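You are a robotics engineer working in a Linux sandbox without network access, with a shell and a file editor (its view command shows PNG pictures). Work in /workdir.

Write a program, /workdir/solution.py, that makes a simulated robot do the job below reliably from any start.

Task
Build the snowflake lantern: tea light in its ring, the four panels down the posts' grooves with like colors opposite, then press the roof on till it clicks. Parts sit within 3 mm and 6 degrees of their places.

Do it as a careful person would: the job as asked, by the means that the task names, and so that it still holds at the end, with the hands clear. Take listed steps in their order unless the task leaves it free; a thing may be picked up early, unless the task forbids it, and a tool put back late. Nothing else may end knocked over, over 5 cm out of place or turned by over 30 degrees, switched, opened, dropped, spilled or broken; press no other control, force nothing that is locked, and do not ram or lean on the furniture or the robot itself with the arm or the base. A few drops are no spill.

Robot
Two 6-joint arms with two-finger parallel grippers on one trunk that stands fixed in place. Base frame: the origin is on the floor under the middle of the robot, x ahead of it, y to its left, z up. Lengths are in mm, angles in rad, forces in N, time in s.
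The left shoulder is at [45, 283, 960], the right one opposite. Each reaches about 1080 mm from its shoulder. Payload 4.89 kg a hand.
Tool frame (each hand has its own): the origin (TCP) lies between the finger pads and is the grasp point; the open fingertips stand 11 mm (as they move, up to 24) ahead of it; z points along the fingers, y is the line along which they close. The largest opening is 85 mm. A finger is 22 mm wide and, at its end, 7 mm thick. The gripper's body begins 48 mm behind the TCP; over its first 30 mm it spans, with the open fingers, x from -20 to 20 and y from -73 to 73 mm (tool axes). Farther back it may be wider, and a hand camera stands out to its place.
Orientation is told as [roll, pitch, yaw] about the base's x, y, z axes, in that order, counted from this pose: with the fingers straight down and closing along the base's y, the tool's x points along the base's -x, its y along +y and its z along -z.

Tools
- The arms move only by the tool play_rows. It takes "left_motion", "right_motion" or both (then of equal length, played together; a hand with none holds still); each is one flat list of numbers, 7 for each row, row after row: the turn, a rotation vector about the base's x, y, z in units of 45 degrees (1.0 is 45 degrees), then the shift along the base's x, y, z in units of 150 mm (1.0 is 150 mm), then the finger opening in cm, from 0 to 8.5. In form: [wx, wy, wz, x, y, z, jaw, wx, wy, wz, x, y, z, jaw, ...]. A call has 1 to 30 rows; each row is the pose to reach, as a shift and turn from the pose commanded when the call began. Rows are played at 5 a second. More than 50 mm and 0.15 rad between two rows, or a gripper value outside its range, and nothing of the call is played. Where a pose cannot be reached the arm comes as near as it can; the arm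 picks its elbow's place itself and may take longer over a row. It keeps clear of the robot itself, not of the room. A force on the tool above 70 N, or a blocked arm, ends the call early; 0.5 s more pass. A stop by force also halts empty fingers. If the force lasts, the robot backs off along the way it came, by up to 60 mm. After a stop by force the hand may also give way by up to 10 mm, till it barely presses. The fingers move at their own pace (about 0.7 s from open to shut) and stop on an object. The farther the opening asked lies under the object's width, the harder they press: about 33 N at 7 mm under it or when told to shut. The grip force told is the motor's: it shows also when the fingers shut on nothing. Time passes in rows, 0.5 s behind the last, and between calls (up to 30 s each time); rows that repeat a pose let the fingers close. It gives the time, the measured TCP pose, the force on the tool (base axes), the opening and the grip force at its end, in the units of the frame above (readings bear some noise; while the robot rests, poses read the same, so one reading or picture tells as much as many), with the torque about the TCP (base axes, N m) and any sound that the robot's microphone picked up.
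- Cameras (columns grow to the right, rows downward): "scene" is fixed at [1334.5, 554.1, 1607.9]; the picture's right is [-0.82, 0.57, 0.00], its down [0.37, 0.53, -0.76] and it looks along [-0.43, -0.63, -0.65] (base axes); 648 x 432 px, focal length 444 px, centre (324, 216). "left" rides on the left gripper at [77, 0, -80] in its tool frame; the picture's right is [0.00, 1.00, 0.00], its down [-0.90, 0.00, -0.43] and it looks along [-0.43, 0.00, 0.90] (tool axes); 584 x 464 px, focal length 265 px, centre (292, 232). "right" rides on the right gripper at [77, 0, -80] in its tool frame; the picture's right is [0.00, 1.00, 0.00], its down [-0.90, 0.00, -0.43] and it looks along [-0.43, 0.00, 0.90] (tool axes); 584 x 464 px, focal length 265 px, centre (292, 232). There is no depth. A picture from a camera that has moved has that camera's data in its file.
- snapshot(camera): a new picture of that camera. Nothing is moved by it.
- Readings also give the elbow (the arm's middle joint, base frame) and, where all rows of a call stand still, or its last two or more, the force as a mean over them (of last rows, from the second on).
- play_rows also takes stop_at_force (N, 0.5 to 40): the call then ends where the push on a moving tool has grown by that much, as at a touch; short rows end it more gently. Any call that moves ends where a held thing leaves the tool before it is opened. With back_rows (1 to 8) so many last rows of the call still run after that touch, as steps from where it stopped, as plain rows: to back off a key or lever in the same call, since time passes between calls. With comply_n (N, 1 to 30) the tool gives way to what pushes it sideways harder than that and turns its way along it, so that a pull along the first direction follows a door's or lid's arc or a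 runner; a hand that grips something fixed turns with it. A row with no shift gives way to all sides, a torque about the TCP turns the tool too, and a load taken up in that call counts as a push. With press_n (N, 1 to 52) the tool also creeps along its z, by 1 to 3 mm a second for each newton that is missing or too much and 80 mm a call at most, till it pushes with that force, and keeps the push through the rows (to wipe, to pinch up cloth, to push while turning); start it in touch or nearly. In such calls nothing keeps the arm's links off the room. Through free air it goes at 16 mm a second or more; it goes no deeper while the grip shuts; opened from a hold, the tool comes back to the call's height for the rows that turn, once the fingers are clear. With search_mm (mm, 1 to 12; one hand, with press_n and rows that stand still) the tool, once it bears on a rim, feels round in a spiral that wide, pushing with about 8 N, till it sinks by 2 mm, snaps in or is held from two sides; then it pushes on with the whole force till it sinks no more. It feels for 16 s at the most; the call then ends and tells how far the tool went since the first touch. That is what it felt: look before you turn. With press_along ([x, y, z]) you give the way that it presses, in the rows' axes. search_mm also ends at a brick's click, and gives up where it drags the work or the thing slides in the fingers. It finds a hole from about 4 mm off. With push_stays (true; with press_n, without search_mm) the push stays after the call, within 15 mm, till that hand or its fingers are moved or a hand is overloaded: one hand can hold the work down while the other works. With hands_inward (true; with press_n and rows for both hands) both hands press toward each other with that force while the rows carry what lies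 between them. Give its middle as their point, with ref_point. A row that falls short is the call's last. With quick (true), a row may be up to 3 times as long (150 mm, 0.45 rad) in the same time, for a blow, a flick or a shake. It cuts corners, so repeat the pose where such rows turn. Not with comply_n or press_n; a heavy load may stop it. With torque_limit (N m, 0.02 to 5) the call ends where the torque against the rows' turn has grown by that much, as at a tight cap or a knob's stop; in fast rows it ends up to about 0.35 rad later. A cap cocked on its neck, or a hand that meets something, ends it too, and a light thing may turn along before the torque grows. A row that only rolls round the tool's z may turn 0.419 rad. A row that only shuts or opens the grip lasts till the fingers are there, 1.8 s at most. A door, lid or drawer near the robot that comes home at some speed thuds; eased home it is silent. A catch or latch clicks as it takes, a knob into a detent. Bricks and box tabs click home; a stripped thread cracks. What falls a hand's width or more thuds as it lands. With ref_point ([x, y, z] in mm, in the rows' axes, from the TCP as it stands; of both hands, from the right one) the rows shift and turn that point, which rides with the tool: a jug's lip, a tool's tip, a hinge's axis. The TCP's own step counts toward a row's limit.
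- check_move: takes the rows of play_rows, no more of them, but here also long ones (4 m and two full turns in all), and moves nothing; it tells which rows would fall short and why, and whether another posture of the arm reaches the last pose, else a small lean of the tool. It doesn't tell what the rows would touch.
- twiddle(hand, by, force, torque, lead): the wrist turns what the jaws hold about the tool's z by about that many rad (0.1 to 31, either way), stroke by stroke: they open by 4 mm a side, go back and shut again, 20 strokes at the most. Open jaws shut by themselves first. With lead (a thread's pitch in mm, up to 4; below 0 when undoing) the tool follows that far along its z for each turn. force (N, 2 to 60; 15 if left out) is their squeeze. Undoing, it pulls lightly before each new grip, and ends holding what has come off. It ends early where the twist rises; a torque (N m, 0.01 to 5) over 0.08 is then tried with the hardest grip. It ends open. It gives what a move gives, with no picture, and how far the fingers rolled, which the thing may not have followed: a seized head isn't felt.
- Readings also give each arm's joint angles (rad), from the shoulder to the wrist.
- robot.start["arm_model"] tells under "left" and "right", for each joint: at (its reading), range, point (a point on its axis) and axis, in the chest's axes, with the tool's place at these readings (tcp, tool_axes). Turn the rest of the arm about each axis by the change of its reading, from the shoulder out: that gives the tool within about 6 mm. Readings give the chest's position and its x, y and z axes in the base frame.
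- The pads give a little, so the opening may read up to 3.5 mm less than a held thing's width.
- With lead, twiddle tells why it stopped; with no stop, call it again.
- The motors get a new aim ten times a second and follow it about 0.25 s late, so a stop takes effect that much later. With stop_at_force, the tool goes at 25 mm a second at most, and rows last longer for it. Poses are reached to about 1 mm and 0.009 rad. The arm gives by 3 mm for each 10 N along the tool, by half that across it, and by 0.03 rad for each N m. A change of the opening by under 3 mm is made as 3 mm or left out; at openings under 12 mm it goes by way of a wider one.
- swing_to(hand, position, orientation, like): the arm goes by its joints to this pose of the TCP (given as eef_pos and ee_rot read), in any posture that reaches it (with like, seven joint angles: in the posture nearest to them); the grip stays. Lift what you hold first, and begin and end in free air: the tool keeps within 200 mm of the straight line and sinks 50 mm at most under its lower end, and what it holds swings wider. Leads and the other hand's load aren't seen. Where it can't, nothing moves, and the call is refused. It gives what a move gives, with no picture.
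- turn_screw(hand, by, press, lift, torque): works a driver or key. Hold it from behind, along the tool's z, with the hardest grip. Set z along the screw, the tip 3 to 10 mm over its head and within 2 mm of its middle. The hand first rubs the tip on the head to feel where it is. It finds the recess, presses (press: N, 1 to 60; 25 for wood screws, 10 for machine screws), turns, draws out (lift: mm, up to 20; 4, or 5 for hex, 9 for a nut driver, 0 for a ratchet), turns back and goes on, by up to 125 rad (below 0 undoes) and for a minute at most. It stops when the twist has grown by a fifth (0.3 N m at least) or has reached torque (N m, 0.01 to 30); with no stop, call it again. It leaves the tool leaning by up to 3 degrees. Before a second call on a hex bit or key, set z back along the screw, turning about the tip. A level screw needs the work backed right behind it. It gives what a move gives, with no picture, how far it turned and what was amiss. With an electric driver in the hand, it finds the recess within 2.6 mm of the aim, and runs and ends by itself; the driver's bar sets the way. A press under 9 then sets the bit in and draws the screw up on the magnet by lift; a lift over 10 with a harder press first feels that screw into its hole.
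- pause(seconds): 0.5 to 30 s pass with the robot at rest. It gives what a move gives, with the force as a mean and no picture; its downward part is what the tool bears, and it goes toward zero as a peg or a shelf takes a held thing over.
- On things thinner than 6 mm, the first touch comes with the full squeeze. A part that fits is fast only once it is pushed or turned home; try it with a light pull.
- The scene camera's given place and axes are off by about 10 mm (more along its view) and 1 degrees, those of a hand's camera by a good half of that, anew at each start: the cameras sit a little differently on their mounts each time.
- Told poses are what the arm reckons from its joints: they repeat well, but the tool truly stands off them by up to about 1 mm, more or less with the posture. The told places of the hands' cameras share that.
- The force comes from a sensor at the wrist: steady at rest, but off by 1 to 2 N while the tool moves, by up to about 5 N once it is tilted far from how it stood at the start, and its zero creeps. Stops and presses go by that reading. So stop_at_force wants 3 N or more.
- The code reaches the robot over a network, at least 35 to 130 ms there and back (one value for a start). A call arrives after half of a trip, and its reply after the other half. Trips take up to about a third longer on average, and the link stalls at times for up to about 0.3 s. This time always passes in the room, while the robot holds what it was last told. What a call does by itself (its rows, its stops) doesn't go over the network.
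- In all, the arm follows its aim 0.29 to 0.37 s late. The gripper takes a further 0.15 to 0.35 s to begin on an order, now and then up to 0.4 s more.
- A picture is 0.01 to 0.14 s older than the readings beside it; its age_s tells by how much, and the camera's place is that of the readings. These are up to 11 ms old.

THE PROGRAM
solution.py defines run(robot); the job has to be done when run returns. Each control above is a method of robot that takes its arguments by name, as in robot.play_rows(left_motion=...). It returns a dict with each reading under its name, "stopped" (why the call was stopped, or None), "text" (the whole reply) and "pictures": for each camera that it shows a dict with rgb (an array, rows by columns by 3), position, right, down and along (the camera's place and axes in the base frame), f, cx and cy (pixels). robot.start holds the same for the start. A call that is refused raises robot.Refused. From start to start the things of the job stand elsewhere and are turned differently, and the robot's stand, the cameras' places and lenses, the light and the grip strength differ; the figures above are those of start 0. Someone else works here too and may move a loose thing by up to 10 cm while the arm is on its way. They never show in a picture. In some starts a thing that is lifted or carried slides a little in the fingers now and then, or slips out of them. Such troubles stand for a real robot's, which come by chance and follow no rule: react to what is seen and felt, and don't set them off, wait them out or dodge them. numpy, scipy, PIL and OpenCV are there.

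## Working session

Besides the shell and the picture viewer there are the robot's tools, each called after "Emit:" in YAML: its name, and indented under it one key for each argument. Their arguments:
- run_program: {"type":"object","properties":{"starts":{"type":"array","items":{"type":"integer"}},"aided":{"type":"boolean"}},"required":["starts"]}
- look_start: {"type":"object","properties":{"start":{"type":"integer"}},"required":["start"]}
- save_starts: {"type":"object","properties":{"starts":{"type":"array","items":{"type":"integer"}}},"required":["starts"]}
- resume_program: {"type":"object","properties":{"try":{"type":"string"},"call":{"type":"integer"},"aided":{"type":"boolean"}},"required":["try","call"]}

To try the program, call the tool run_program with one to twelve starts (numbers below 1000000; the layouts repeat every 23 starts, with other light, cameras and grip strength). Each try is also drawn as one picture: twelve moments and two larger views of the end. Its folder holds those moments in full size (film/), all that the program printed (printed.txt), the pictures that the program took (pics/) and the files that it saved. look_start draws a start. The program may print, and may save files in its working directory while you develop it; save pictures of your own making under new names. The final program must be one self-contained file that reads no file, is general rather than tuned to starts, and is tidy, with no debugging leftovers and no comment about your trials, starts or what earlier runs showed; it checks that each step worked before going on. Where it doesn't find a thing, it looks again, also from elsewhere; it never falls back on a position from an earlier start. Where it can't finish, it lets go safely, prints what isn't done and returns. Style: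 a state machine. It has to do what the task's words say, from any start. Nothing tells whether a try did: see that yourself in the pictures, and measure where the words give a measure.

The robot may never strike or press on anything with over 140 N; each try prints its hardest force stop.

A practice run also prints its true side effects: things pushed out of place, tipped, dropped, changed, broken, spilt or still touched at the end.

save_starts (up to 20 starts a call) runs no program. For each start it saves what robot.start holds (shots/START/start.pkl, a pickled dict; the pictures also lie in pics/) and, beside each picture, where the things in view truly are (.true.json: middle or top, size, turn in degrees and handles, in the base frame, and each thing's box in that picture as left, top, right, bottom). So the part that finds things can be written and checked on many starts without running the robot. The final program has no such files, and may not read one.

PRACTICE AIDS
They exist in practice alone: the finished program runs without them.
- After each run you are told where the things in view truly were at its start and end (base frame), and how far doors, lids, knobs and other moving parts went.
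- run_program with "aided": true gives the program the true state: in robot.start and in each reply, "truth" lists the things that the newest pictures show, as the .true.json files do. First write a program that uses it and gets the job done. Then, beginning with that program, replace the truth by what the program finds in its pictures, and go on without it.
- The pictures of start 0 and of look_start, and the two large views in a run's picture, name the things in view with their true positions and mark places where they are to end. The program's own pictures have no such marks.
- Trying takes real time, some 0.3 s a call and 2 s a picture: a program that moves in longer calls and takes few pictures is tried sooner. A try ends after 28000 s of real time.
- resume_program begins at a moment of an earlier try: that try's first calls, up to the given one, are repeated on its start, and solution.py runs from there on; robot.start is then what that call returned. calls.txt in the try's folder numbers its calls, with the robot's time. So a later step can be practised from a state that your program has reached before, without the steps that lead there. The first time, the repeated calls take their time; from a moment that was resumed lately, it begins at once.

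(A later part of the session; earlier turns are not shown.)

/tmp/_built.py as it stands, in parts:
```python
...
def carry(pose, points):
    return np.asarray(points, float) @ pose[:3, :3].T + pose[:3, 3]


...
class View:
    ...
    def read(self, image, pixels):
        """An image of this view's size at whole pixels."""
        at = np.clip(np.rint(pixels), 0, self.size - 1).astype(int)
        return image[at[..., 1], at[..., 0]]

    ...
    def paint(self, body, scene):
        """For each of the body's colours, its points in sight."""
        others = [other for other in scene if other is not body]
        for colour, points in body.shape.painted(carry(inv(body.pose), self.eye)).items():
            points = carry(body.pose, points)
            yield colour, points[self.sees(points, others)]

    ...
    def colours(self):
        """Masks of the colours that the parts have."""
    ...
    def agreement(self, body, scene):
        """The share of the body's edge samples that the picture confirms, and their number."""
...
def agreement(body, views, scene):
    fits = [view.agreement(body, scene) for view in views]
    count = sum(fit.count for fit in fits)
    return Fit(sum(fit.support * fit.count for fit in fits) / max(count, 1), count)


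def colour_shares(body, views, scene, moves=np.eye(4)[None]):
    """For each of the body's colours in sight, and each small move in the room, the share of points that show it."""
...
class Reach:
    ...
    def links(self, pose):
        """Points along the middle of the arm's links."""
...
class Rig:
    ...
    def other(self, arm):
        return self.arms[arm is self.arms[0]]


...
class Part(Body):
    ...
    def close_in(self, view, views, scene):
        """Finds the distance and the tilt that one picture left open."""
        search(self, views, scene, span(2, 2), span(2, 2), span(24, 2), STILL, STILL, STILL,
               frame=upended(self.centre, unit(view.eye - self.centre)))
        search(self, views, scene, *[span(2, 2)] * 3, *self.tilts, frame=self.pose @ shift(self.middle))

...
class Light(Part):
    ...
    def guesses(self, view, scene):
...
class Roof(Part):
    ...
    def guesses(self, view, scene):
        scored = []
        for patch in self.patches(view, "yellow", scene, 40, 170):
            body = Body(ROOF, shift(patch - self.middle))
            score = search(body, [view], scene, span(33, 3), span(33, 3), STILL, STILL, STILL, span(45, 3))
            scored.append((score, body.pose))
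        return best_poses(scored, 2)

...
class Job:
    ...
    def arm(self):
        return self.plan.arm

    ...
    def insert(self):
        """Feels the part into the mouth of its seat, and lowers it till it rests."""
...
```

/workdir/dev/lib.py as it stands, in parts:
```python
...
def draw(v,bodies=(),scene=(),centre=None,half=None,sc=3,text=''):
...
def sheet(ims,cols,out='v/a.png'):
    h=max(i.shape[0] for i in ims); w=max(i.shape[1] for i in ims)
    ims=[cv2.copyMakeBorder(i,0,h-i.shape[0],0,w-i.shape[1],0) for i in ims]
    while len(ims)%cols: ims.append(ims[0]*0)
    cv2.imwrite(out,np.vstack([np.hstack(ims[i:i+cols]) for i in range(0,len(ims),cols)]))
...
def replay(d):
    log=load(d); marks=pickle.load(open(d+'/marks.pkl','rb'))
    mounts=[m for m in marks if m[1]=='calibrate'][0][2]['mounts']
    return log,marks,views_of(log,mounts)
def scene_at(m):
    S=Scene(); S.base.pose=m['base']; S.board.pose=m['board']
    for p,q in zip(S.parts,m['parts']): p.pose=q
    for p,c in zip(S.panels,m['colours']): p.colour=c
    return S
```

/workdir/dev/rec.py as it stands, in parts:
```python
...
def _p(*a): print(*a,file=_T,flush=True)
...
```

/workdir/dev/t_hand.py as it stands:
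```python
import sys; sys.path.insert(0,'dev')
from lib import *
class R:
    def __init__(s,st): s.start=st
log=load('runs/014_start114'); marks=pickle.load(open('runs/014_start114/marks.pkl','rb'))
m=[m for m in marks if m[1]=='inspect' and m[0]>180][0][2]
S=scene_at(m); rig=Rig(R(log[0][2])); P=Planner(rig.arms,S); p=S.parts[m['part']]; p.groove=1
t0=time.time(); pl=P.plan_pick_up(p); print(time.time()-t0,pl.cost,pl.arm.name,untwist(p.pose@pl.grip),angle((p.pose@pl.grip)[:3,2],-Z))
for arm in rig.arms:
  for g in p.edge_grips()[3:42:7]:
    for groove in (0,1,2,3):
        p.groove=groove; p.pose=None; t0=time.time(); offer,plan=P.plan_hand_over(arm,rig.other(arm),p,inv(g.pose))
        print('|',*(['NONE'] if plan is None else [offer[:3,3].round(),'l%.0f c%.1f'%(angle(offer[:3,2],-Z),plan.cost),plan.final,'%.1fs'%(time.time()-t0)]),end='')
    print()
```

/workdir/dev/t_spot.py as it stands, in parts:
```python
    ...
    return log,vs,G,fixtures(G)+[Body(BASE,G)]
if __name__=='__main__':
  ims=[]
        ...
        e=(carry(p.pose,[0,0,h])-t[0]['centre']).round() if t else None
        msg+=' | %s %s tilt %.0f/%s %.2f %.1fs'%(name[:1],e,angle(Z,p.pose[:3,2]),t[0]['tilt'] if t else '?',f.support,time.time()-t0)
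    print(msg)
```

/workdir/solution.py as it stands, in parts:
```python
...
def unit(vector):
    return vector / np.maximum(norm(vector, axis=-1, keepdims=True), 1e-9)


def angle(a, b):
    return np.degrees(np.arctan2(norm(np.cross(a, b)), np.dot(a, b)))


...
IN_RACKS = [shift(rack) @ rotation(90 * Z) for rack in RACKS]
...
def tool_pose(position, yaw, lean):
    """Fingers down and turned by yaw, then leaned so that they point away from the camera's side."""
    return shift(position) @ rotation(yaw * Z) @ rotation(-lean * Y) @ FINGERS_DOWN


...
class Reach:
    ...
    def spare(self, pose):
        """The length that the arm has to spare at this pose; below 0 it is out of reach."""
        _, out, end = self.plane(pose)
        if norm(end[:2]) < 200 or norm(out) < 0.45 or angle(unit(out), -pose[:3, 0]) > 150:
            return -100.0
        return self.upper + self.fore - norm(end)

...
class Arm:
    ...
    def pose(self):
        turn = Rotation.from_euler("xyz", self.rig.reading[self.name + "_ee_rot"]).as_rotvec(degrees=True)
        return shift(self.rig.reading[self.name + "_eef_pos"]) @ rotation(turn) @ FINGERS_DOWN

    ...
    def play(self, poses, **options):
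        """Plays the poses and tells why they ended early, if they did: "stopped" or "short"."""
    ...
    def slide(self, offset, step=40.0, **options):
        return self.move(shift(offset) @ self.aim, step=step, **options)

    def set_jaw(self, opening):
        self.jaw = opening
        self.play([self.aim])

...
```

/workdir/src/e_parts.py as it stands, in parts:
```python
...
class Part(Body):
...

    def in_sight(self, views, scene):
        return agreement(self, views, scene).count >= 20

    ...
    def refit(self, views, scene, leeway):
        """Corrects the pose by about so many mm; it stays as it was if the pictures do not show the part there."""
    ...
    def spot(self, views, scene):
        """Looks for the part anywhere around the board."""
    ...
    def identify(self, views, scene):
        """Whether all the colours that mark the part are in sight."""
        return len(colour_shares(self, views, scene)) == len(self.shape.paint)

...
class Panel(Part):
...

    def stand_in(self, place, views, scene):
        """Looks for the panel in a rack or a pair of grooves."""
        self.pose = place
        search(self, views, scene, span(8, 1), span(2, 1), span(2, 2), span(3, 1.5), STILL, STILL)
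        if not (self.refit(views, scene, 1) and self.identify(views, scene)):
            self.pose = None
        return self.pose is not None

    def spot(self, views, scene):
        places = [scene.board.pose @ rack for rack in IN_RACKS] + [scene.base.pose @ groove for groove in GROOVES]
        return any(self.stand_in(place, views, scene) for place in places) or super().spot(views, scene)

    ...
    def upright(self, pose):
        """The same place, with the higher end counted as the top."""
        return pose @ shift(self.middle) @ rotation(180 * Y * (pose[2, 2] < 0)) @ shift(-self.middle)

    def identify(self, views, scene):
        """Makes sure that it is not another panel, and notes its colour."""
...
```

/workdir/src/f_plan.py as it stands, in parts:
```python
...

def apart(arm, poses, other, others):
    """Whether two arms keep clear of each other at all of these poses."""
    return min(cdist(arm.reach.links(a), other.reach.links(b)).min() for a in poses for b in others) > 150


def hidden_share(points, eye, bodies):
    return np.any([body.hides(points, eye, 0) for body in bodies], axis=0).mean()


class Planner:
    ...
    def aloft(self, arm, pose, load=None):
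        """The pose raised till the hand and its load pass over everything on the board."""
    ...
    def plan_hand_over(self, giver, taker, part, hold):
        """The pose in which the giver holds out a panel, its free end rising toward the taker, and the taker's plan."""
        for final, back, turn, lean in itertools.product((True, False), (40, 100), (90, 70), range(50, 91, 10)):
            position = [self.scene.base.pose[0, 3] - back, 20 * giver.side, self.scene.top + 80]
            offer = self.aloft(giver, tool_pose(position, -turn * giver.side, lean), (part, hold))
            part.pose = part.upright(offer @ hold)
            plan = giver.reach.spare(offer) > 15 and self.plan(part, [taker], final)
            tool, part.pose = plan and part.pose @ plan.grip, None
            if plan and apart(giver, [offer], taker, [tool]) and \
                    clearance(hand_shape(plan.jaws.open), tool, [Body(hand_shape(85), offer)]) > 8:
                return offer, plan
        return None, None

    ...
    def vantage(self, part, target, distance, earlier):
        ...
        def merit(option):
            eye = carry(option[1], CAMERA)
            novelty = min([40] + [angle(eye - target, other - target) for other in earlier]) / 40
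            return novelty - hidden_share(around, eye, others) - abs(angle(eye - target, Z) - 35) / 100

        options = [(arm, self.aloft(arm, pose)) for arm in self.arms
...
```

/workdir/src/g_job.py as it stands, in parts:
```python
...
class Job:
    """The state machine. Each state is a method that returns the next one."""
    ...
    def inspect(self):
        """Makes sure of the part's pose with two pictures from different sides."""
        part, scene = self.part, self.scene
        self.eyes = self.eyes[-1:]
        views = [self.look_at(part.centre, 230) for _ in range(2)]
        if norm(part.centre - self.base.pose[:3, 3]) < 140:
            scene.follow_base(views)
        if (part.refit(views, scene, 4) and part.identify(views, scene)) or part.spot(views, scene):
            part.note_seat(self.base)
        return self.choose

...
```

```bash
cd /workdir; cat > dev/sub.py <<'EOF'
def sub(p,*pairs):
    s=open(p).read()
    for a,b in pairs:
        assert s.count(a)==1,(p,a,s.count(a))
        s=s.replace(a,b)
    open(p,'w').write(s)
EOF
python3 - <<'EOF'
import sys; sys.path.insert(0,'dev')
from sub import sub
sub('src/f_plan.py',
('''def apart(arm, poses, other, others):
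    """Whether two arms keep clear of each other at all of these poses."""
    return min(cdist(arm.reach.links(a), other.reach.links(b)).min() for a in poses for b in others) > 150
''','''def apart(arm, poses, other, others, distance=150):
    """Whether two arms keep that far from each other at all of these poses."""
    return min(cdist(arm.reach.links(a), other.reach.links(b)).min() for a in poses for b in others) > distance
'''),
("apart(giver, [offer], taker, [tool])","apart(giver, [offer], taker, [tool], 90)"),
("(40, 100), (90, 70), range(50, 91, 10)","(40, 100), (70, 55), range(50, 91, 10)"))
EOF
python3 dev/t_hand.py; python3 dev/resume.py 014_start114 183
```

```text
0.16690421104431152 2.5000000000000075 left [955.9  156.81 823.41  -0.15 164.62   0.71] 15.38363033983402
| NONE| NONE| NONE| NONE
| [ 797.   20. 1011.] l50 c2.9 True 0.1s| [ 797.   20. 1011.] l50 c1.3 True 0.0s| [ 797.   20. 1011.] l50 c1.1 True 0.0s| [ 797.   20. 1011.] l50 c8.7 True 0.0s
| [ 797.   20. 1005.] l50 c2.9 True 0.1s| [ 797.   20. 1005.] l50 c1.3 True 0.0s| [ 797.   20. 1005.] l50 c1.1 True 0.0s| [ 797.   20. 1008.] l60 c8.7 True 0.1s
| [ 797.   20. 1005.] l60 c2.9 True 0.1s| [ 797.   20. 1001.] l50 c6.1 True 0.0s| [ 797.   20. 1005.] l60 c1.1 True 0.1s| [ 797.   20. 1007.] l70 c8.7 True 0.1s
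| [ 797.   20. 1004.] l70 c2.9 True 0.1s| [ 797.   20. 1000.] l60 c6.1 True 0.0s| [ 797.   20. 1004.] l70 c1.1 True 0.1s| [ 797.   20. 1069.] l106 c8.7 True 0.1s
| [ 797.   20. 1064.] l104 c2.9 True 0.1s| [ 797.   20. 1004.] l70 c6.1 True 0.1s| [ 797.   20. 1064.] l104 c1.1 True 0.1s| [ 797.   20. 1037.] l90 c8.7 True 0.1s
| NONE| NONE| NONE| NONE
| [ 797.  -20. 1011.] l50 c0.9 True 0.1s| [ 797.  -20. 1011.] l50 c0.7 True 0.0s| [ 797.  -20. 1011.] l50 c1.1 True 0.0s| [ 797.  -20. 1011.] l50 c3.4 True 0.1s
| [ 797.  -20. 1005.] l50 c0.4 True 0.0s| [ 797.  -20. 1005.] l50 c0.3 True 0.0s| [ 797.  -20. 1005.] l50 c1.1 True 0.0s| [ 797.  -20. 1005.] l50 c3.4 True 0.1s
| [ 797.  -20. 1001.] l50 c0.4 True 0.0s| [ 797.  -20. 1001.] l50 c0.2 True 0.0s| [ 797.  -20. 1005.] l60 c1.1 True 0.0s| [ 797.  -20. 1005.] l60 c3.4 True 0.1s
| [ 797.  -20. 1000.] l60 c0.4 True 0.0s| [ 797.  -20. 1000.] l60 c0.2 True 0.0s| [ 797.  -20. 1004.] l70 c1.1 True 0.1s| [ 797.  -20. 1004.] l70 c3.4 True 0.1s
| [ 797.  -20. 1004.] l70 c0.4 True 0.0s| [ 797.  -20. 1004.] l70 c0.2 True 0.0s| [ 797.  -20. 1064.] l104 c1.1 True 0.1s| [ 797.  -20. 1064.] l104 c3.4 True 0.1s
state after 183 inspect
```

Emit:
resume_program:
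  try: "014_start114"
  call: 183

```text
start 114: the program ran to its end; ended at 477 s after 66 calls; force stops 0; side effects: none; picture: runs/018_start114/film.png
truly, at the start (base frame, mm): battery tea light middle [943.0, 186.0, 824.0], turned 158.0 degrees; red lantern panel middle [794.0, 272.0, 856.0], turned -90.0 degrees; green lantern panel middle [882.0, 272.0, 856.0], turned -90.0 degrees; red lantern panel middle [882.0, 164.0, 856.0], turned -90.0 degrees; green lantern panel middle [794.0, 164.0, 856.0], turned -90.0 degrees; lantern roof middle [869.0, -99.0, 837.0], turned 93.0 degrees; lantern base middle [838.0, 50.0, 862.0], turned -90.0 degrees; lantern project board middle [838.0, 50.0, 812.0], turned -90.0 degrees
truly, at the end (base frame, mm): green lantern panel middle [837.0, 8.0, 868.0], turned 1.0 degrees; red lantern panel middle [796.0, 50.0, 868.0], turned -90.0 degrees; green lantern panel middle [837.0, 90.0, 868.0], turned 0.0 degrees; lantern roof middle [837.0, 50.0, 938.0], turned 90.0 degrees
The lantern is built.
t=477 calls=67 {'approach': 2, 'pick_up': 1}
```

```bash
cd /workdir; head -42 runs/018_start114/trace.txt | cut -c1-170
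```

```text
CHOOSE #1 t=0 red panel
APPROACH #1 t=0 red panel
      conf red panel True 1.00/96 {'pale': 1.0, 'panel': 1.0}
   plan left c2.5 lean70 z41 rest None ('red panel', (array([949., 157., 810.]), 85))
PICK_UP #4 t=366 red panel
   width 76.0 force [ 0.6 -0.1  0.2]
HOLD_OUT #8 t=373 red panel
   width 76.0 force [-0.9 -0.7 -0.7]
TAKE_OVER #11 t=380 red panel
      conf red panel True 1.00/79 0.70/30 {'pale': 1.0, 'panel': 1.0}
   width 2.0 force [-0.3 -1.1  1.1]
TRANSPORT #22 t=399 red panel
WATCH #25 t=405 red panel
   eye [-327.4    1.5  197.3] w 2.0
ALIGN #26 t=409 red panel
      base True 0.88/521
      conf red panel True 1.00/30 0.98/85 {'pale': 1.0, 'panel': 1.0}
   measure True hold-plan [ 0.6  0.6  1.2 -0.   0.1  0. ] base [837.5  50.1   0.3]
   steer True #30 off 0.29 [-0.3 -0.1 99.1 -0.2  0.1 -0.2]
      base True 0.81/421
      conf red panel True 0.93/30 0.99/84 {'pale': 1.0, 'panel': 1.0}
   measure True hold-plan [ 0.4  0.6  1.3 -0.  -0.   0. ] base [837.6  50.6   0.3]
INSERT #32 t=412 red panel
   lower 88.0 False h=88.8 [-0.1 -0.3 -0.1]
   lower 5.0 False h=4.2 [-0.8  0.1  0.7]
     [call 34] stopped in row 10 (right hand): the force on the tool changed by as much as was asked; the | None
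   lower -5.0 True h=0.5 [0.  0.  1.1]
RELEASE #35 t=423 red panel
      base True 0.90/419
      conf red panel True 0.98/44 0.96/24 {'pale': 1.0, 'panel': 1.0}
   seat True [ 0.  -0.1  0.9  0.1  0.  -0.1]
CHOOSE #41 t=435 red panel
APPROACH #41 t=435 roof
      conf roof True 0.92/129 {'yellow': 0.96}
   plan right c2.2 lean10 z64 final [0. 0.] ('roof', (array([870., -99., 831.]), 0))
GRASP #43 t=440 roof
   width 16.0 force [-0.3 -0.2  0. ]
TRANSPORT #47 t=445 roof
WATCH #50 t=450 roof
   eye [-119.   207.4  182.3] w 16.0
ALIGN #51 t=454 roof
      base True 0.91/234
```

View /workdir/runs/018_start114/film.png

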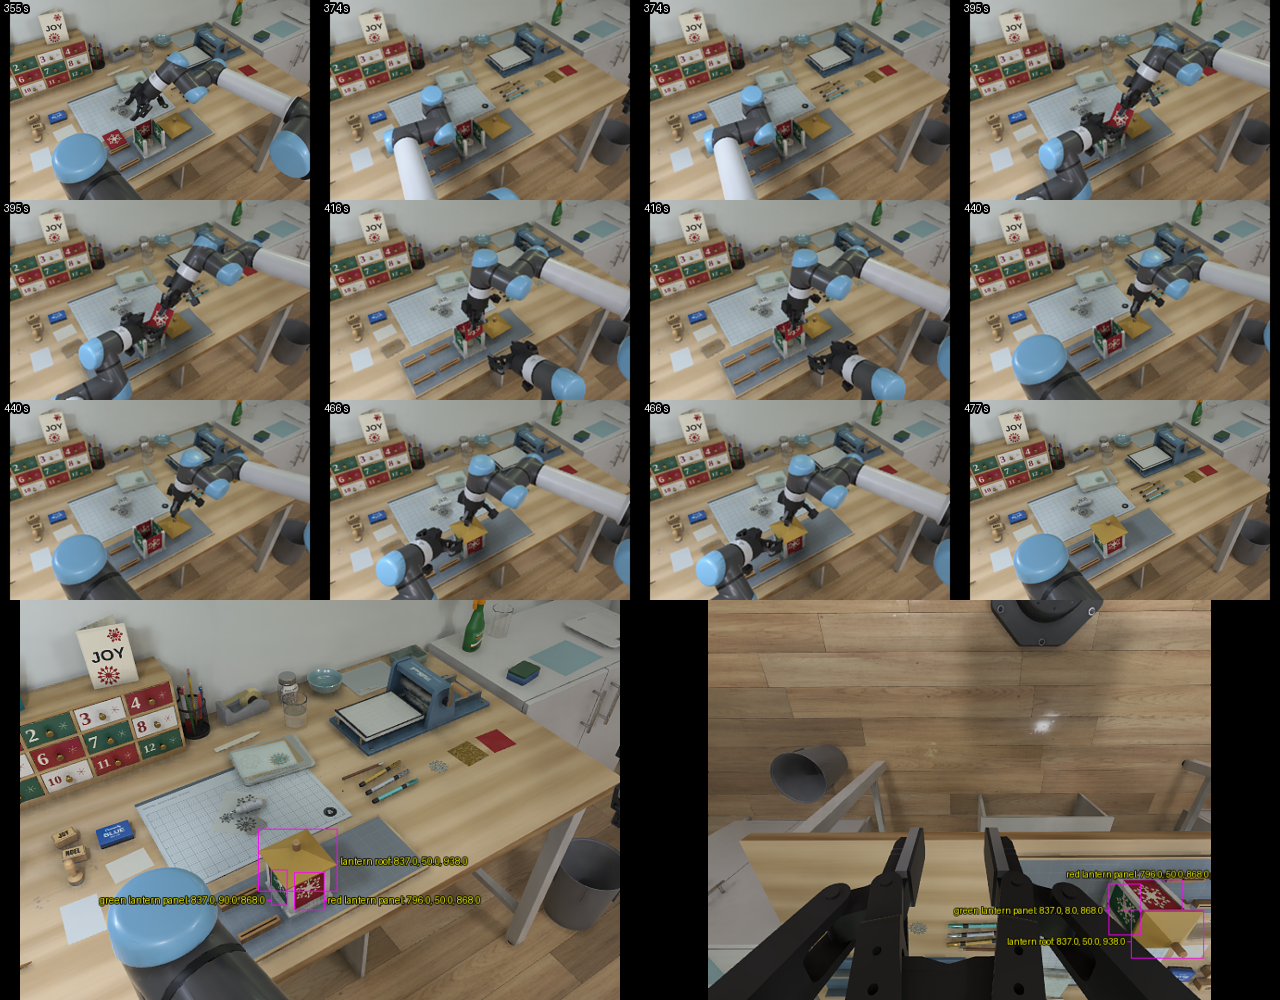

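```bash
cd /workdir; python3 - <<'EOF'
import sys; sys.path.insert(0,'dev')
from sub import sub
sub('src/f_plan.py',
('''range(50, 91, 10)):
            position = [self.scene.base.pose[0, 3] - back, 20 * giver.side, self.scene.top + 80]
            offer = self.aloft(giver, tool_pose(position, -turn * giver.side, lean), (part, hold))
            part.pose = part.upright(offer @ hold)
            plan = giver.reach.spare(offer) > 15 and self.plan(part, [taker], final)
''','''range(30, 81, 10)):
            position = [self.scene.base.pose[0, 3] - back, 20 * giver.side, self.scene.top + 100]
            offer = tool_pose(position, -turn * giver.side, lean)
            part.pose = part.upright(offer @ hold)
            plan = giver.reach.spare(offer) > 15 and self.plan(part, [taker], final)
'''),
('''            return novelty - hidden_share(around, eye, others) - abs(angle(eye - target, Z) - 35) / 100
''','''            return novelty - hidden_share(around, eye, others) + abs(unit(eye - target) @ part.face(self.scene))
'''))
sub('src/e_parts.py',
('''    def in_sight(self, views, scene):''','''    def face(self, scene):
        """The line along which it shows best."""
        return Z

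    def in_sight(self, views, scene):'''),
('''    def stand_in(self, place''','''    def face(self, scene):
        return (scene.board.pose @ IN_RACKS[0] if self.pose is None else self.pose)[:3, 1]

    def stand_in(self, place'''))
sub('src/g_job.py',
('''        if (part.refit(views, scene, 4) and part.identify(views, scene)) or part.spot(views, scene):''','''        if part.refit(views, scene, 4) or part.spot(views, scene):'''))
EOF
python3 dev/t_hand.py
cat > dev/drop.py <<'EOF'

# ---- development: drops parts on purpose, to exercise the recovery
_RNG=None; _DROPPED=[]
_tr=Job.transport
def _drop(self):
    global _RNG
    if _RNG is None: _RNG=np.random.default_rng(int(abs(self.base.pose[:2,3].sum()*1000)))
    p=self.part; chance=_CHANCE[type(p).__name__]
    if self.plan.final and p not in _DROPPED and _RNG.random()<chance and abs(self.arm.pose[2,3]-self.base.pose[2,3])<120:
        _DROPPED.append(p); h=_RNG.uniform(20,100); d=np.r_[_RNG.normal(0,_SIDE,2),h]
        self.arm.slide(24*Z,step=6); self.arm.slide(d-24*Z); self.arm.set_jaw(self.plan.jaws.width+6); self.arm.play([self.arm.aim]*5)
        _p('DROP #%d t=0 %s'%(len(self.rig.robot.log),p.name),d); print('drop',p.name,d.round())
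        return self.lost
    return _tr(self)
Job.transport=_drop
EOF
cat > dev/build.sh <<'EOF'
#!/bin/bash
cd /workdir; cat src/*.py dev/rec.py > solution.py
if [ -n "$1" ]; then echo "_CHANCE=dict(Light=$1,Panel=$2,Roof=$3); _SIDE=$4" >> solution.py; cat dev/drop.py >> solution.py; fi
python3 -m py_compile solution.py && wc -l src/*.py | tail -1
EOF
dev/build.sh 0.4 0.4 0.4 3
```

```text
0.17004013061523438 2.5000000000000075 left [955.9  156.81 823.41  -0.15 164.62   0.71] 15.38363033983402
| NONE| NONE| NONE| NONE
| [ 797.   20. 1017.] l40 c2.9 True 0.1s| [ 797.   20. 1017.] l40 c1.3 True 0.0s| [ 797.   20. 1017.] l40 c1.1 True 0.0s| [ 797.   20. 1017.] l50 c8.7 True 0.1s
| [ 797.   20. 1017.] l50 c2.9 True 0.1s| [ 797.   20. 1017.] l40 c6.1 True 0.0s| [ 797.   20. 1017.] l50 c1.1 True 0.1s| [ 797.   20. 1017.] l60 c8.7 True 0.1s
| [ 797.   20. 1017.] l60 c2.9 True 0.1s| [ 797.   20. 1017.] l50 c6.1 True 0.1s| [ 797.   20. 1017.] l60 c1.1 True 0.1s| [ 797.   20. 1017.] l70 c8.7 True 0.1s
| [ 797.   20. 1017.] l70 c2.9 True 0.1s| [ 797.   20. 1017.] l60 c6.1 True 0.1s| [ 797.   20. 1017.] l70 c1.1 True 0.1s| [ 797.   20. 1017.] l80 c8.7 True 0.1s
| [ 797.   20. 1017.] l80 c2.9 True 0.1s| [ 797.   20. 1017.] l70 c6.2 True 0.1s| [ 797.   20. 1017.] l80 c1.6 True 0.1s| [ 797.   20. 1017.] l80 c2.8 False 0.2s
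| NONE| NONE| NONE| NONE
| [ 797.  -20. 1017.] l40 c0.6 True 0.1s| [ 797.  -20. 1017.] l40 c0.5 True 0.0s| [ 797.  -20. 1017.] l40 c1.1 True 0.0s| [ 797.  -20. 1017.] l40 c3.4 True 0.1s
| [ 797.  -20. 1017.] l40 c0.4 True 0.0s| [ 797.  -20. 1017.] l40 c0.3 True 0.0s| [ 797.  -20. 1017.] l50 c1.1 True 0.1s| [ 797.  -20. 1017.] l50 c3.4 True 0.1s
| [ 797.  -20. 1017.] l50 c0.4 True 0.0s| [ 797.  -20. 1017.] l50 c0.3 True 0.1s| [ 797.  -20. 1017.] l60 c1.1 True 0.1s| [ 797.  -20. 1017.] l60 c3.4 True 0.1s
| [ 797.  -20. 1017.] l60 c0.4 True 0.1s| [ 797.  -20. 1017.] l60 c0.3 True 0.1s| [ 797.  -20. 1017.] l70 c1.1 True 0.1s| [ 797.  -20. 1017.] l70 c3.4 True 0.1s
| [ 797.  -20. 1017.] l70 c0.4 True 0.1s| [ 797.  -20. 1017.] l70 c0.3 True 0.1s| [ 797.  -20. 1017.] l80 c1.6 True 0.1s| [ 797.  -20. 1017.] l80 c3.4 True 0.1s
 1699 total
```

Emit:
run_program:
  starts: [127,128,129,130,131,132,133,134]

```text
start 127: the program ran to its end; ended at 528 s after 292 calls; force stops 0; side effects: none; picture: runs/019_start127/film.png
truly, at the start (base frame, mm): battery tea light middle [861.0, -210.0, 826.0], turned -49.0 degrees; red lantern panel middle [744.0, 122.0, 856.0], turned -90.0 degrees; green lantern panel middle [832.0, 122.0, 856.0], turned -90.0 degrees; red lantern panel middle [832.0, 14.0, 856.0], turned -90.0 degrees; green lantern panel middle [744.0, 14.0, 856.0], turned -90.0 degrees; lantern roof middle [776.0, -393.0, 836.0], turned 135.0 degrees; lantern base middle [788.0, -100.0, 862.0], turned -90.0 degrees; lantern project board middle [788.0, -100.0, 812.0], turned -90.0 degrees
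truly, at the end (base frame, mm): red lantern panel middle [787.0, -141.0, 868.0], turned -180.0 degrees; green lantern panel middle [746.0, -100.0, 868.0], turned 90.0 degrees; red lantern panel middle [787.0, -59.0, 868.0], turned 180.0 degrees; lantern roof middle [788.0, -100.0, 938.0], turned 180.0 degrees
drop green panel [ 1. -5. 33.]
drop red panel [-5. -2. 52.]
drop green panel [-4. -2. 20.]
The lantern is built.
t=528 calls=293 {'find': 3, 'approach': 9, 'back_off': 1, 'lost': 3, 'pick_up': 2}

start 128: the program ran to its end; ended at 554 s after 289 calls; force stops 0; side effects: none; picture: runs/019_start128/film.png
truly, at the start (base frame, mm): battery tea light middle [913.0, -275.0, 826.0], turned 21.0 degrees; red lantern panel middle [794.0, 122.0, 856.0], turned -90.0 degrees; green lantern panel middle [882.0, 122.0, 856.0], turned -90.0 degrees; red lantern panel middle [882.0, 14.0, 856.0], turned -90.0 degrees; green lantern panel middle [794.0, 14.0, 856.0], turned -90.0 degrees; lantern roof middle [805.0, -387.0, 837.0], turned -88.0 degrees
truly, at the end (base frame, mm): red lantern panel middle [797.0, -99.0, 868.0], turned 90.0 degrees; green lantern panel middle [838.0, -59.0, 868.0], turned -180.0 degrees; lantern roof middle [838.0, -100.0, 938.0], turned -90.0 degrees
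drop green panel [-2. -1. 88.]
drop green panel [ 1.  1. 66.]
The green panel was not found.
The lantern is built.
t=554 calls=290 {'find': 4, 'approach': 9, 'lost': 3, 'pick_up': 2}

start 129: the program ran to its end; ended at 478 s after 234 calls; force stops 7, the hardest at 78 N; side effects: none; picture: runs/019_start129/film.png
truly, at the start (base frame, mm): battery tea light middle [731.0, -257.0, 823.0], turned 92.0 degrees; red lantern panel middle [794.0, 72.0, 856.0], turned -90.0 degrees; green lantern panel middle [882.0, 72.0, 856.0], turned -90.0 degrees; red lantern panel middle [882.0, -36.0, 856.0], turned -90.0 degrees; green lantern panel middle [794.0, -36.0, 856.0], turned -90.0 degrees; lantern roof middle [917.0, -349.0, 837.0], turned 48.0 degrees; lantern base middle [838.0, -150.0, 862.0], turned -90.0 degrees; lantern project board middle [838.0, -150.0, 812.0], turned -90.0 degrees
truly, at the end (base frame, mm): battery tea light middle [836.0, -149.0, 838.0], turned 74.0 degrees; red lantern panel middle [793.0, 72.0, 856.0], turned -90.0 degrees; green lantern panel middle [881.0, 72.0, 856.0], turned -90.0 degrees; red lantern panel middle [792.0, -37.0, 872.0], turned 89.0 degrees; green lantern panel middle [791.0, -37.0, 856.0], turned -90.0 degrees; lantern roof middle [916.0, -348.0, 837.0], turned 48.0 degrees
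drop tea light [-6. -2. 43.]
drop red panel [-2.  2. 22.]
The red panel was not found.
The red panel was not found.
The red panel was not found.
Not built in: green panel, red panel, red panel, green panel, roof
t=478 calls=235 {'find': 5, 'approach': 5, 'back_off': 7, 'lost': 2, 'pick_up': 1}

start 130: the program ran to its end; ended at 387 s after 215 calls; force stops 0; side effects: none; picture: runs/019_start130/film.png
truly, at the start (base frame, mm): battery tea light middle [722.0, -112.0, 821.0], turned 37.0 degrees; red lantern panel middle [794.0, 222.0, 856.0], turned -90.0 degrees; green lantern panel middle [882.0, 222.0, 856.0], turned -90.0 degrees; red lantern panel middle [882.0, 114.0, 856.0], turned -90.0 degrees; green lantern panel middle [794.0, 114.0, 856.0], turned -90.0 degrees; lantern roof middle [899.0, -205.0, 837.0], turned -125.0 degrees; lantern base middle [838.0, 0.0, 862.0], turned -90.0 degrees; lantern project board middle [838.0, 0.0, 812.0], turned -90.0 degrees
truly, at the end (base frame, mm): green lantern panel middle [839.0, 41.0, 868.0], turned 180.0 degrees; red lantern panel middle [797.0, 0.0, 868.0], turned -90.0 degrees; green lantern panel middle [838.0, -41.0, 868.0], turned 180.0 degrees; lantern roof middle [838.0, 0.0, 938.0], turned -90.0 degrees
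drop red panel [-2.  2. 75.]
The lantern is built.
t=387 calls=216 {'find': 1, 'approach': 7, 'lost': 1}

start 131: the program ran to its end; ended at 534 s after 274 calls; force stops 0; side effects: none; picture: runs/019_start131/film.png
truly, at the start (base frame, mm): battery tea light middle [830.0, 113.0, 826.0], turned 131.0 degrees; red lantern panel middle [694.0, 272.0, 856.0], turned -90.0 degrees; green lantern panel middle [782.0, 272.0, 856.0], turned -90.0 degrees; red lantern panel middle [782.0, 164.0, 856.0], turned -90.0 degrees; green lantern panel middle [694.0, 164.0, 856.0], turned -90.0 degrees; lantern roof middle [830.0, -127.0, 837.0], turned 24.0 degrees; lantern base middle [738.0, 50.0, 862.0], turned -90.0 degrees; lantern project board middle [738.0, 50.0, 812.0], turned -90.0 degrees; teal sparkle pen middle [877.0, -315.0, 806.0], turned 92.0 degrees; silver sparkle pen middle [914.0, -318.0, 806.0], turned 95.0 degrees; teal pen cap middle [879.0, -370.0, 806.0], turned 92.0 degrees
truly, at the end (base frame, mm): red lantern panel middle [739.0, 9.0, 868.0], turned -180.0 degrees; green lantern panel middle [779.0, 50.0, 868.0], turned -90.0 degrees; red lantern panel middle [738.0, 91.0, 868.0], turned 0.0 degrees; green lantern panel middle [697.0, 50.0, 868.0], turned -90.0 degrees; lantern roof middle [738.0, 50.0, 938.0], turned 1.0 degrees
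drop tea light [-5. -1. 75.]
drop green panel [-7.  6. 55.]
The green panel was not found.
The lantern is built.
t=534 calls=275 {'find': 3, 'approach': 8, 'lost': 2, 'pick_up': 1}

start 132: the program ran to its end; ended at 461 s after 228 calls; force stops 0; side effects: none; picture: runs/019_start132/film.png
truly, at the start (base frame, mm): battery tea light middle [800.0, -253.0, 826.0], turned 81.0 degrees; red lantern panel middle [694.0, 72.0, 856.0], turned -90.0 degrees; green lantern panel middle [782.0, 72.0, 856.0], turned -90.0 degrees; red lantern panel middle [782.0, -36.0, 856.0], turned -90.0 degrees; green lantern panel middle [694.0, -36.0, 856.0], turned -90.0 degrees; lantern roof middle [679.0, -328.0, 837.0], turned 37.0 degrees; lantern base middle [738.0, -150.0, 862.0], turned -90.0 degrees; lantern project board middle [738.0, -150.0, 812.0], turned -90.0 degrees; white background card middle [920.0, 250.0, 800.0], turned -94.0 degrees; large acrylic block middle [905.0, 125.0, 806.0], turned -82.0 degrees; teal sparkle pen middle [877.0, -515.0, 806.0], turned 92.0 degrees; art brush middle [865.0, 470.0, 805.0], turned -88.0 degrees
truly, at the end (base frame, mm): battery tea light middle [737.0, -150.0, 838.0], turned 93.0 degrees; red lantern panel middle [778.0, -150.0, 868.0], turned -90.0 degrees; green lantern panel middle [737.0, -191.0, 868.0], turned 0.0 degrees; red lantern panel middle [728.0, -37.0, 820.0], turned -90.0 degrees; green lantern panel middle [737.0, -109.0, 868.0], turned 0.0 degrees; lantern roof middle [679.0, -328.0, 837.0], turned 37.0 degrees; lantern base middle [737.0, -150.0, 862.0], turned -90.0 degrees
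drop red panel [-4. -2. 98.]
drop red panel [-4. -0. 36.]
No hand can take the red panel where it seems to lie.
No hand can take the red panel where it seems to lie.
No hand can take the red panel where it seems to lie.
No hand can take the red panel where it seems to lie.
No hand can take the red panel where it seems to lie.
No hand can take the red panel where it seems to lie.
Not built in: red panel, roof
t=461 calls=229 {'find': 8, 'approach': 12, 'back_off': 1, 'lost': 2, 'pick_up': 1}

start 133: the program ran to its end; ended at 638 s after 326 calls; force stops 0; side effects: none; picture: runs/019_start133/film.png
truly, at the start (base frame, mm): battery tea light middle [837.0, 30.0, 826.0], turned 116.0 degrees; red lantern panel middle [794.0, 122.0, 856.0], turned -90.0 degrees; green lantern panel middle [882.0, 122.0, 856.0], turned -90.0 degrees; red lantern panel middle [882.0, 14.0, 856.0], turned -90.0 degrees; green lantern panel middle [794.0, 14.0, 856.0], turned -90.0 degrees; lantern roof middle [893.0, -329.0, 837.0], turned 148.0 degrees; lantern base middle [838.0, -100.0, 862.0], turned -90.0 degrees
truly, at the end (base frame, mm): red lantern panel middle [797.0, -100.0, 868.0], turned -90.0 degrees; green lantern panel middle [839.0, -59.0, 868.0], turned 0.0 degrees; green lantern panel middle [838.0, -141.0, 868.0], turned 0.0 degrees; lantern roof middle [838.0, -100.0, 938.0], turned 179.0 degrees
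drop red panel [ 3.  2. 78.]
The red panel was not found.
drop green panel [ 0. -2. 57.]
drop red panel [-3. -0. 73.]
drop roof [-1. -1. 90.]
The lantern is built.
t=638 calls=327 {'find': 5, 'approach': 10, 'back_off': 1, 'lost': 4, 'pick_up': 2}

start 134: the program ran to its end; ended at 673 s after 340 calls; force stops 0; side effects: none; picture: runs/019_start134/film.png
truly, at the start (base frame, mm): battery tea light middle [724.0, -108.0, 822.0], turned -48.0 degrees; red lantern panel middle [794.0, 172.0, 856.0], turned -90.0 degrees; green lantern panel middle [882.0, 172.0, 856.0], turned -90.0 degrees; red lantern panel middle [882.0, 64.0, 856.0], turned -90.0 degrees; green lantern panel middle [794.0, 64.0, 856.0], turned -90.0 degrees; lantern roof middle [830.0, -313.0, 837.0], turned 132.0 degrees; lantern base middle [838.0, -50.0, 862.0], turned -90.0 degrees; lantern project board middle [838.0, -50.0, 812.0], turned -90.0 degrees
truly, at the end (base frame, mm): red lantern panel middle [880.0, -50.0, 868.0], turned -90.0 degrees; green lantern panel middle [838.0, -9.0, 868.0], turned 0.0 degrees; red lantern panel middle [797.0, -50.0, 868.0], turned -90.0 degrees; green lantern panel middle [838.0, -91.0, 868.0], turned 180.0 degrees; lantern roof middle [838.0, -50.0, 938.0], turned 91.0 degrees
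drop red panel [-1.  1. 96.]
drop green panel [ 1. -0. 25.]
drop green panel [ 8.  7. 67.]
drop red panel [ 8. -3. 81.]
The lantern is built.
t=673 calls=341 {'find': 7, 'approach': 13, 'lost': 5, 'pick_up': 2}
```

```bash
cd /workdir; grep -v "conf\|^CHOOSE" runs/019_start129/trace.txt | awk '/^DROP.*red/{f=1} f' | cut -c1-180 | head -70
```

```text
DROP #77 t=0 red panel [-1.8  1.6 21.9]
LOST #77 t=154 red panel
FIND #80 t=161 red panel
   ('red panel', (array([841., -30., 841.]), 75)) 
INSPECT #100 t=208 red panel
      base True 0.82/634
   ('red panel', (array([840., -35., 837.]), 75)) 
APPROACH #105 t=223 red panel
   plan right c3.8 lean80 z59 rest None ('red panel', (array([840., -35., 837.]), 75))
PICK_UP #107 t=229 red panel
   width 76.0 force [-0.9  0.7  0.3]
HOLD_OUT #111 t=237 red panel
   width 76.0 force [-1.1  1.8  2.1]
TAKE_OVER #114 t=245 red panel
   width 2.0 force [-1.1 -0.3  0.8]
TRANSPORT #125 t=265 red panel
ALIGN #128 t=272 red panel
     [call 131] stopped in row 2 (left hand): the force on the tool passed its limit at 77 N (the readings | None
   steer False #132 off 2.86 [-0.6 -2.9 37.8 -0.3  0.3 -0. ]
BACK_OFF #132 t=278 red panel
ALIGN #133 t=279 red panel
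     [call 135] stopped in row 2 (left hand): the force on the tool passed its limit at 72 N (the readings | None
   steer False #136 off 2.37 [-0.9 -2.3 37.8 -0.4  0.5 -0.1]
BACK_OFF #136 t=283 red panel
ALIGN #137 t=283 red panel
     [call 140] stopped in row 2 (left hand): the force on the tool passed its limit at 78 N (the readings | None
   steer False #141 off 2.28 [-0.8 -2.3 37.9 -0.5  0.4  0. ]
BACK_OFF #141 t=288 red panel
ALIGN #142 t=288 red panel
     [call 144] stopped in row 2 (left hand): the force on the tool passed its limit at 70 N (the readings | None
   steer False #145 off 2.83 [-1.  -2.  37.8 -0.3  0.3 -0.1]
BACK_OFF #145 t=292 red panel
ALIGN #146 t=293 red panel
     [call 148] stopped in row 2 (left hand): the force on the tool passed its limit at 72 N (the readings | None
   steer False #149 off 2.02 [-0.8 -2.8 37.8 -0.2  0.2  0. ]
BACK_OFF #149 t=297 red panel
ALIGN #150 t=298 red panel
     [call 153] stopped in row 2 (left hand): the force on the tool passed its limit at 76 N (the readings | None
   steer False #154 off 2.67 [-0.5 -2.6 37.8 -0.4  0.2  0.1]
BACK_OFF #154 t=302 red panel
ALIGN #155 t=303 red panel
     [call 157] stopped in row 2 (left hand): the force on the tool passed its limit at 72 N (the readings | None
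   steer False #158 off 2.60 [-1.  -2.6 37.7 -0.3  0.2  0.1]
BACK_OFF #158 t=306 red panel
     [call 158] stopped in row 3 (left hand): the force on the tool changed by as much as was asked; the c | None
   lower -5.0 True h=38.1 [ 1.4 -0.5  2.6]
RELEASE #159 t=307 red panel
   seat False [ 0.1 -0.6  0.   0.2  0.4  1. ]
APPROACH #164 t=314 red panel
   plan right c5.6 lean10 z74 final [41. -0.] ('red panel', None)
FIND #166 t=322 red panel
     [call 173] ['row 12 (row 12: the arm would meet the other arm; short by 17.0 mm and 0.052 rad)']
   travel fell short left (np.float64(45.0291836060713), np.float64(7.51209837593408))
   ('red panel', None) 
FIND #188 t=371 red panel
     [call 203] ['row 13 (row 13: the arm would meet the other arm; short by 24.0 mm and 0.0 rad)']
   travel fell short left (np.float64(23.039362347661356), np.float64(1.3160361483542333))
     [call 205] ['row 2 (row 2: the arm would meet the other arm; short by 28.0 mm and 0.017 rad)']
   travel fell short left (np.float64(370.6085271434556), np.float64(15.869485495078546))
   ('red panel', None) 
FIND #210 t=416 red panel
   ('red panel', None) 
GIVE_UP #234 t=474 red panel
```

```bash
cd /workdir; cat > dev/t_lost.py <<'EOF'
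import sys; sys.path.insert(0,'dev')
from lib import *
# for every search that ended with a confirmed pose: which of its pictures show the part, and whether spot finds it
def cases(pattern):
    for d in sorted(glob.glob('runs/'+pattern)):
        log,marks,views=replay(d); k0=None
        for i,(k,name,m) in enumerate(marks):
            if name=='lost': k0=k
            if name=='inspect' and k0 and m['parts'][m['part']] is not None:
                yield d[5:],m,[v for v in views if k0<=v.i<k]; k0=None
if __name__=='__main__':
  ims=[]; tot=[0,0]
  for d,m,vs in cases(sys.argv[1]):
    S=scene_at(m); p=S.parts[m['part']]; true=p.pose; out=''
    for v in vs:
        p.pose=true; paint=dict(v.paint(p,S)); n=sum(len(x) for x in paint.values()); full=sum(len(x) for x in p.shape.paint.values()); c=p.centre
        ok=p.spot([v],S); e=ok and norm(p.centre-c)
        out+=' %d:%.0f%%%s'%(v.i,100*n/full,'' if not ok else '+' if e<8 else 'WRONG%.0f'%e)
        if n/full>0.55:
            tot[0]+=1; tot[1]+=ok
            if not ok: p.pose=true; ims.append(draw(v,[p],S,c,70,2,'%s %d'%(d,v.i)))
    p.pose=true; print(d,p.name,carry(inv(S.board.pose),p.centre).round(),'tilt %.0f'%angle(Z,true[:3,2]),out)
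  print(tot); sheet(ims[:20],5)
EOF
python3 dev/t_lost.py '019_*'
```

```text
019_start127 green panel [-45. 118.  54.] tilt 13  56:92% 59:92%+ 62:92% 64:92%+
019_start127 red panel [-10. 111.  11.] tilt 78  152:100%+ 154:100%+ 156:100%+
019_start127 green panel [-14. 219.  12.] tilt 77  211:100%+ 213:100%+ 215:100%+
019_start128 green panel [-42. 113.  47.] tilt 0  81:88%+ 84:88%+ 87:88%+
019_start128 green panel [  3. 224.  25.] tilt 76  128:41% 131:73% 134:0% 136:0% 138:0% 140:0% 143:0% 146:70% 149:0% 152:94%+ 154:94%+ 156:94%+
019_start128 red panel [-62. 292.   8.] tilt 70  219:100%+ 221:100%+ 223:100%+
019_start129 tea light [-114. -110.   18.] tilt 18  33:100%+ 35:100%WRONG8 38:100%+
019_start129 red panel [  2. 115.  28.] tilt 75  81:47% 84:65% 87:0% 90:0% 93:0% 95:0% 97:0% 99:100%+ 102:100%+ 104:100%+
019_start130 red panel [-41. 223.  47.] tilt 0  58:88%+ 60:88%+ 63:88%+
019_start131 tea light [86. 62. 23.] tilt 1  34:100%+ 36:100%+ 38:100%+
019_start131 green panel [ -4. 227.  24.] tilt 60  84:0% 87:38% 90:0% 92:0% 94:0% 97:0% 99:0% 102:76% 105:0% 108:100% 110:9% 112:100%+ 114:100%+ 116:100%+
019_start132 red panel [-102.  220.   -1.] tilt 78  57:97%+ 59:97%+ 61:97%+
019_start132 red panel [-10. 113.  11.] tilt 77  187:100%+ 189:100%+ 191:100%WRONG9
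019_start133 red panel [  6. 120.  17.] tilt 90  57:45% 60:32% 63:89% 66:44% 69:0% 71:20% 73:23% 75:82% 78:3% 81:45% 83:41% 85:94%WRONG9 87:100%+ 90:83%
019_start133 green panel [ 45. 222.  47.] tilt 2  187:88%+ 189:88%+ 192:88%+
019_start133 red panel [-103.  222.   -1.] tilt 78  234:100%+ 236:100%+ 239:100%+
019_start133 roof [  53. -231.   20.] tilt 0  294:100%+ 296:100%+ 298:100%+
019_start134 red panel [-44. 221.  47.] tilt 4  57:88%+ 60:88%+ 63:88%+
019_start134 green panel [ 48. 220.  47.] tilt 1  105:88%+ 108:88%+ 111:88%+
019_start134 green panel [-58. 121.  14.] tilt 71  158:100%+ 160:100%+ 162:100%+
019_start134 red panel [111. 111.  -1.] tilt 85  231:98% 233:100%+ 236:100%+ 239:100%+
019_start134 roof [  -6. -180.   21.] tilt 0  292:100%+ 294:100%+ 297:100%+
[75, 64]
```

View /workdir/v/a.png

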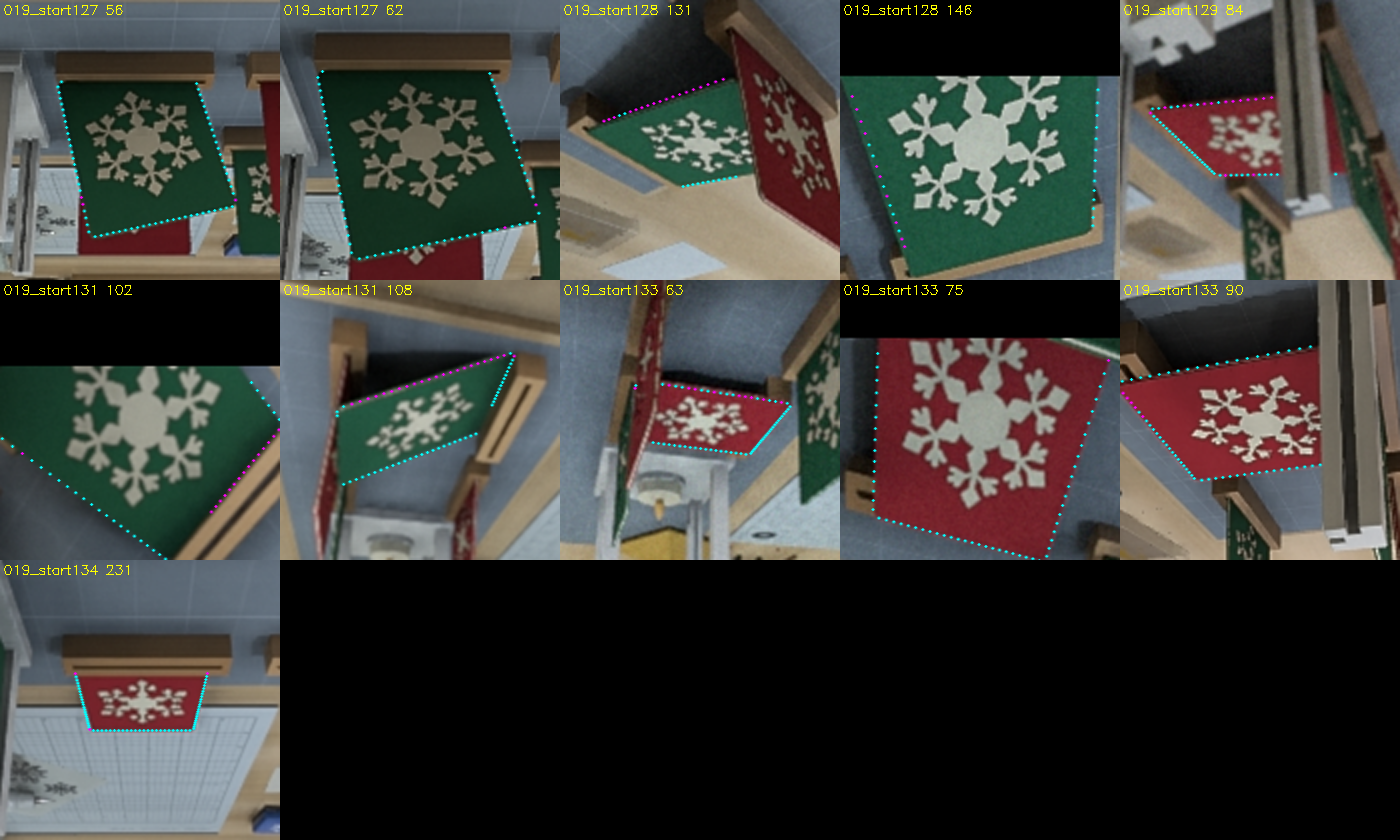

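```bash
cd /workdir; cat > dev/t_lost2.py <<'EOF'
import sys; sys.path.insert(0,'dev')
from t_lost import *
ims=[]
for pat,ks in (('019_start127',(56,62)),('019_start134',(231,)),('019_start131',(108,)),('019_start133',(63,))):
  for d,m,vs in cases(pat):
    for v in vs:
      if v.i in ks:
        S=scene_at(m); p=S.parts[m['part']]; true=p.pose; c=p.centre; p.pose=None
        for g in p.guesses(v,S):
            p.pose=g; a='%.0f n%.0f'%(norm(p.centre-c),min(angle(g[:3,1],true[:3,1]),angle(g[:3,1],-true[:3,1])))+' z%.0f'%angle(g[:3,2],true[:3,2])
            p.close_in(v,[v],S); b='%.0f n%.0f'%(norm(p.centre-c),min(angle(p.pose[:3,1],true[:3,1]),angle(p.pose[:3,1],-true[:3,1])))
            print(d,v.i,a,'|',b,p.refit([v],S,3),agreement(p,[v],S),colour_shares(p,[v],S))
        holes = binary_fill_holes(v.colours["panel"]) & v.colours["pale"]
        im=draw(v,sc=1); im[holes]=(255,255,0); ims.append(im)
sheet(ims,3)
EOF
python3 dev/t_lost2.py
```

```text
019_start127 56 11 n1 z63 | 7 n9 False Fit(support=0.2558139534883721, count=86) {'pale': array([1.]), 'panel': array([0.78])}
019_start127 56 11 n58 z67 | 11 n58 False Fit(support=0.25, count=96) {'pale': array([1.]), 'panel': array([0.69])}
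019_start127 62 6 n1 z64 | 16 n1 False Fit(support=0.14473684210526316, count=76) {'pale': array([1.]), 'panel': array([0.82])}
019_start127 62 6 n69 z73 | 4 n69 False Fit(support=0.1875, count=96) {'pale': array([1.]), 'panel': array([0.72])}
019_start131 108 11 n1 z62 | 3 n5 False Fit(support=0.14285714285714285, count=84) {'pale': array([1.]), 'panel': array([0.83])}
019_start131 108 8 n49 z29 | 4 n41 False Fit(support=0.09615384615384616, count=52) {}
```

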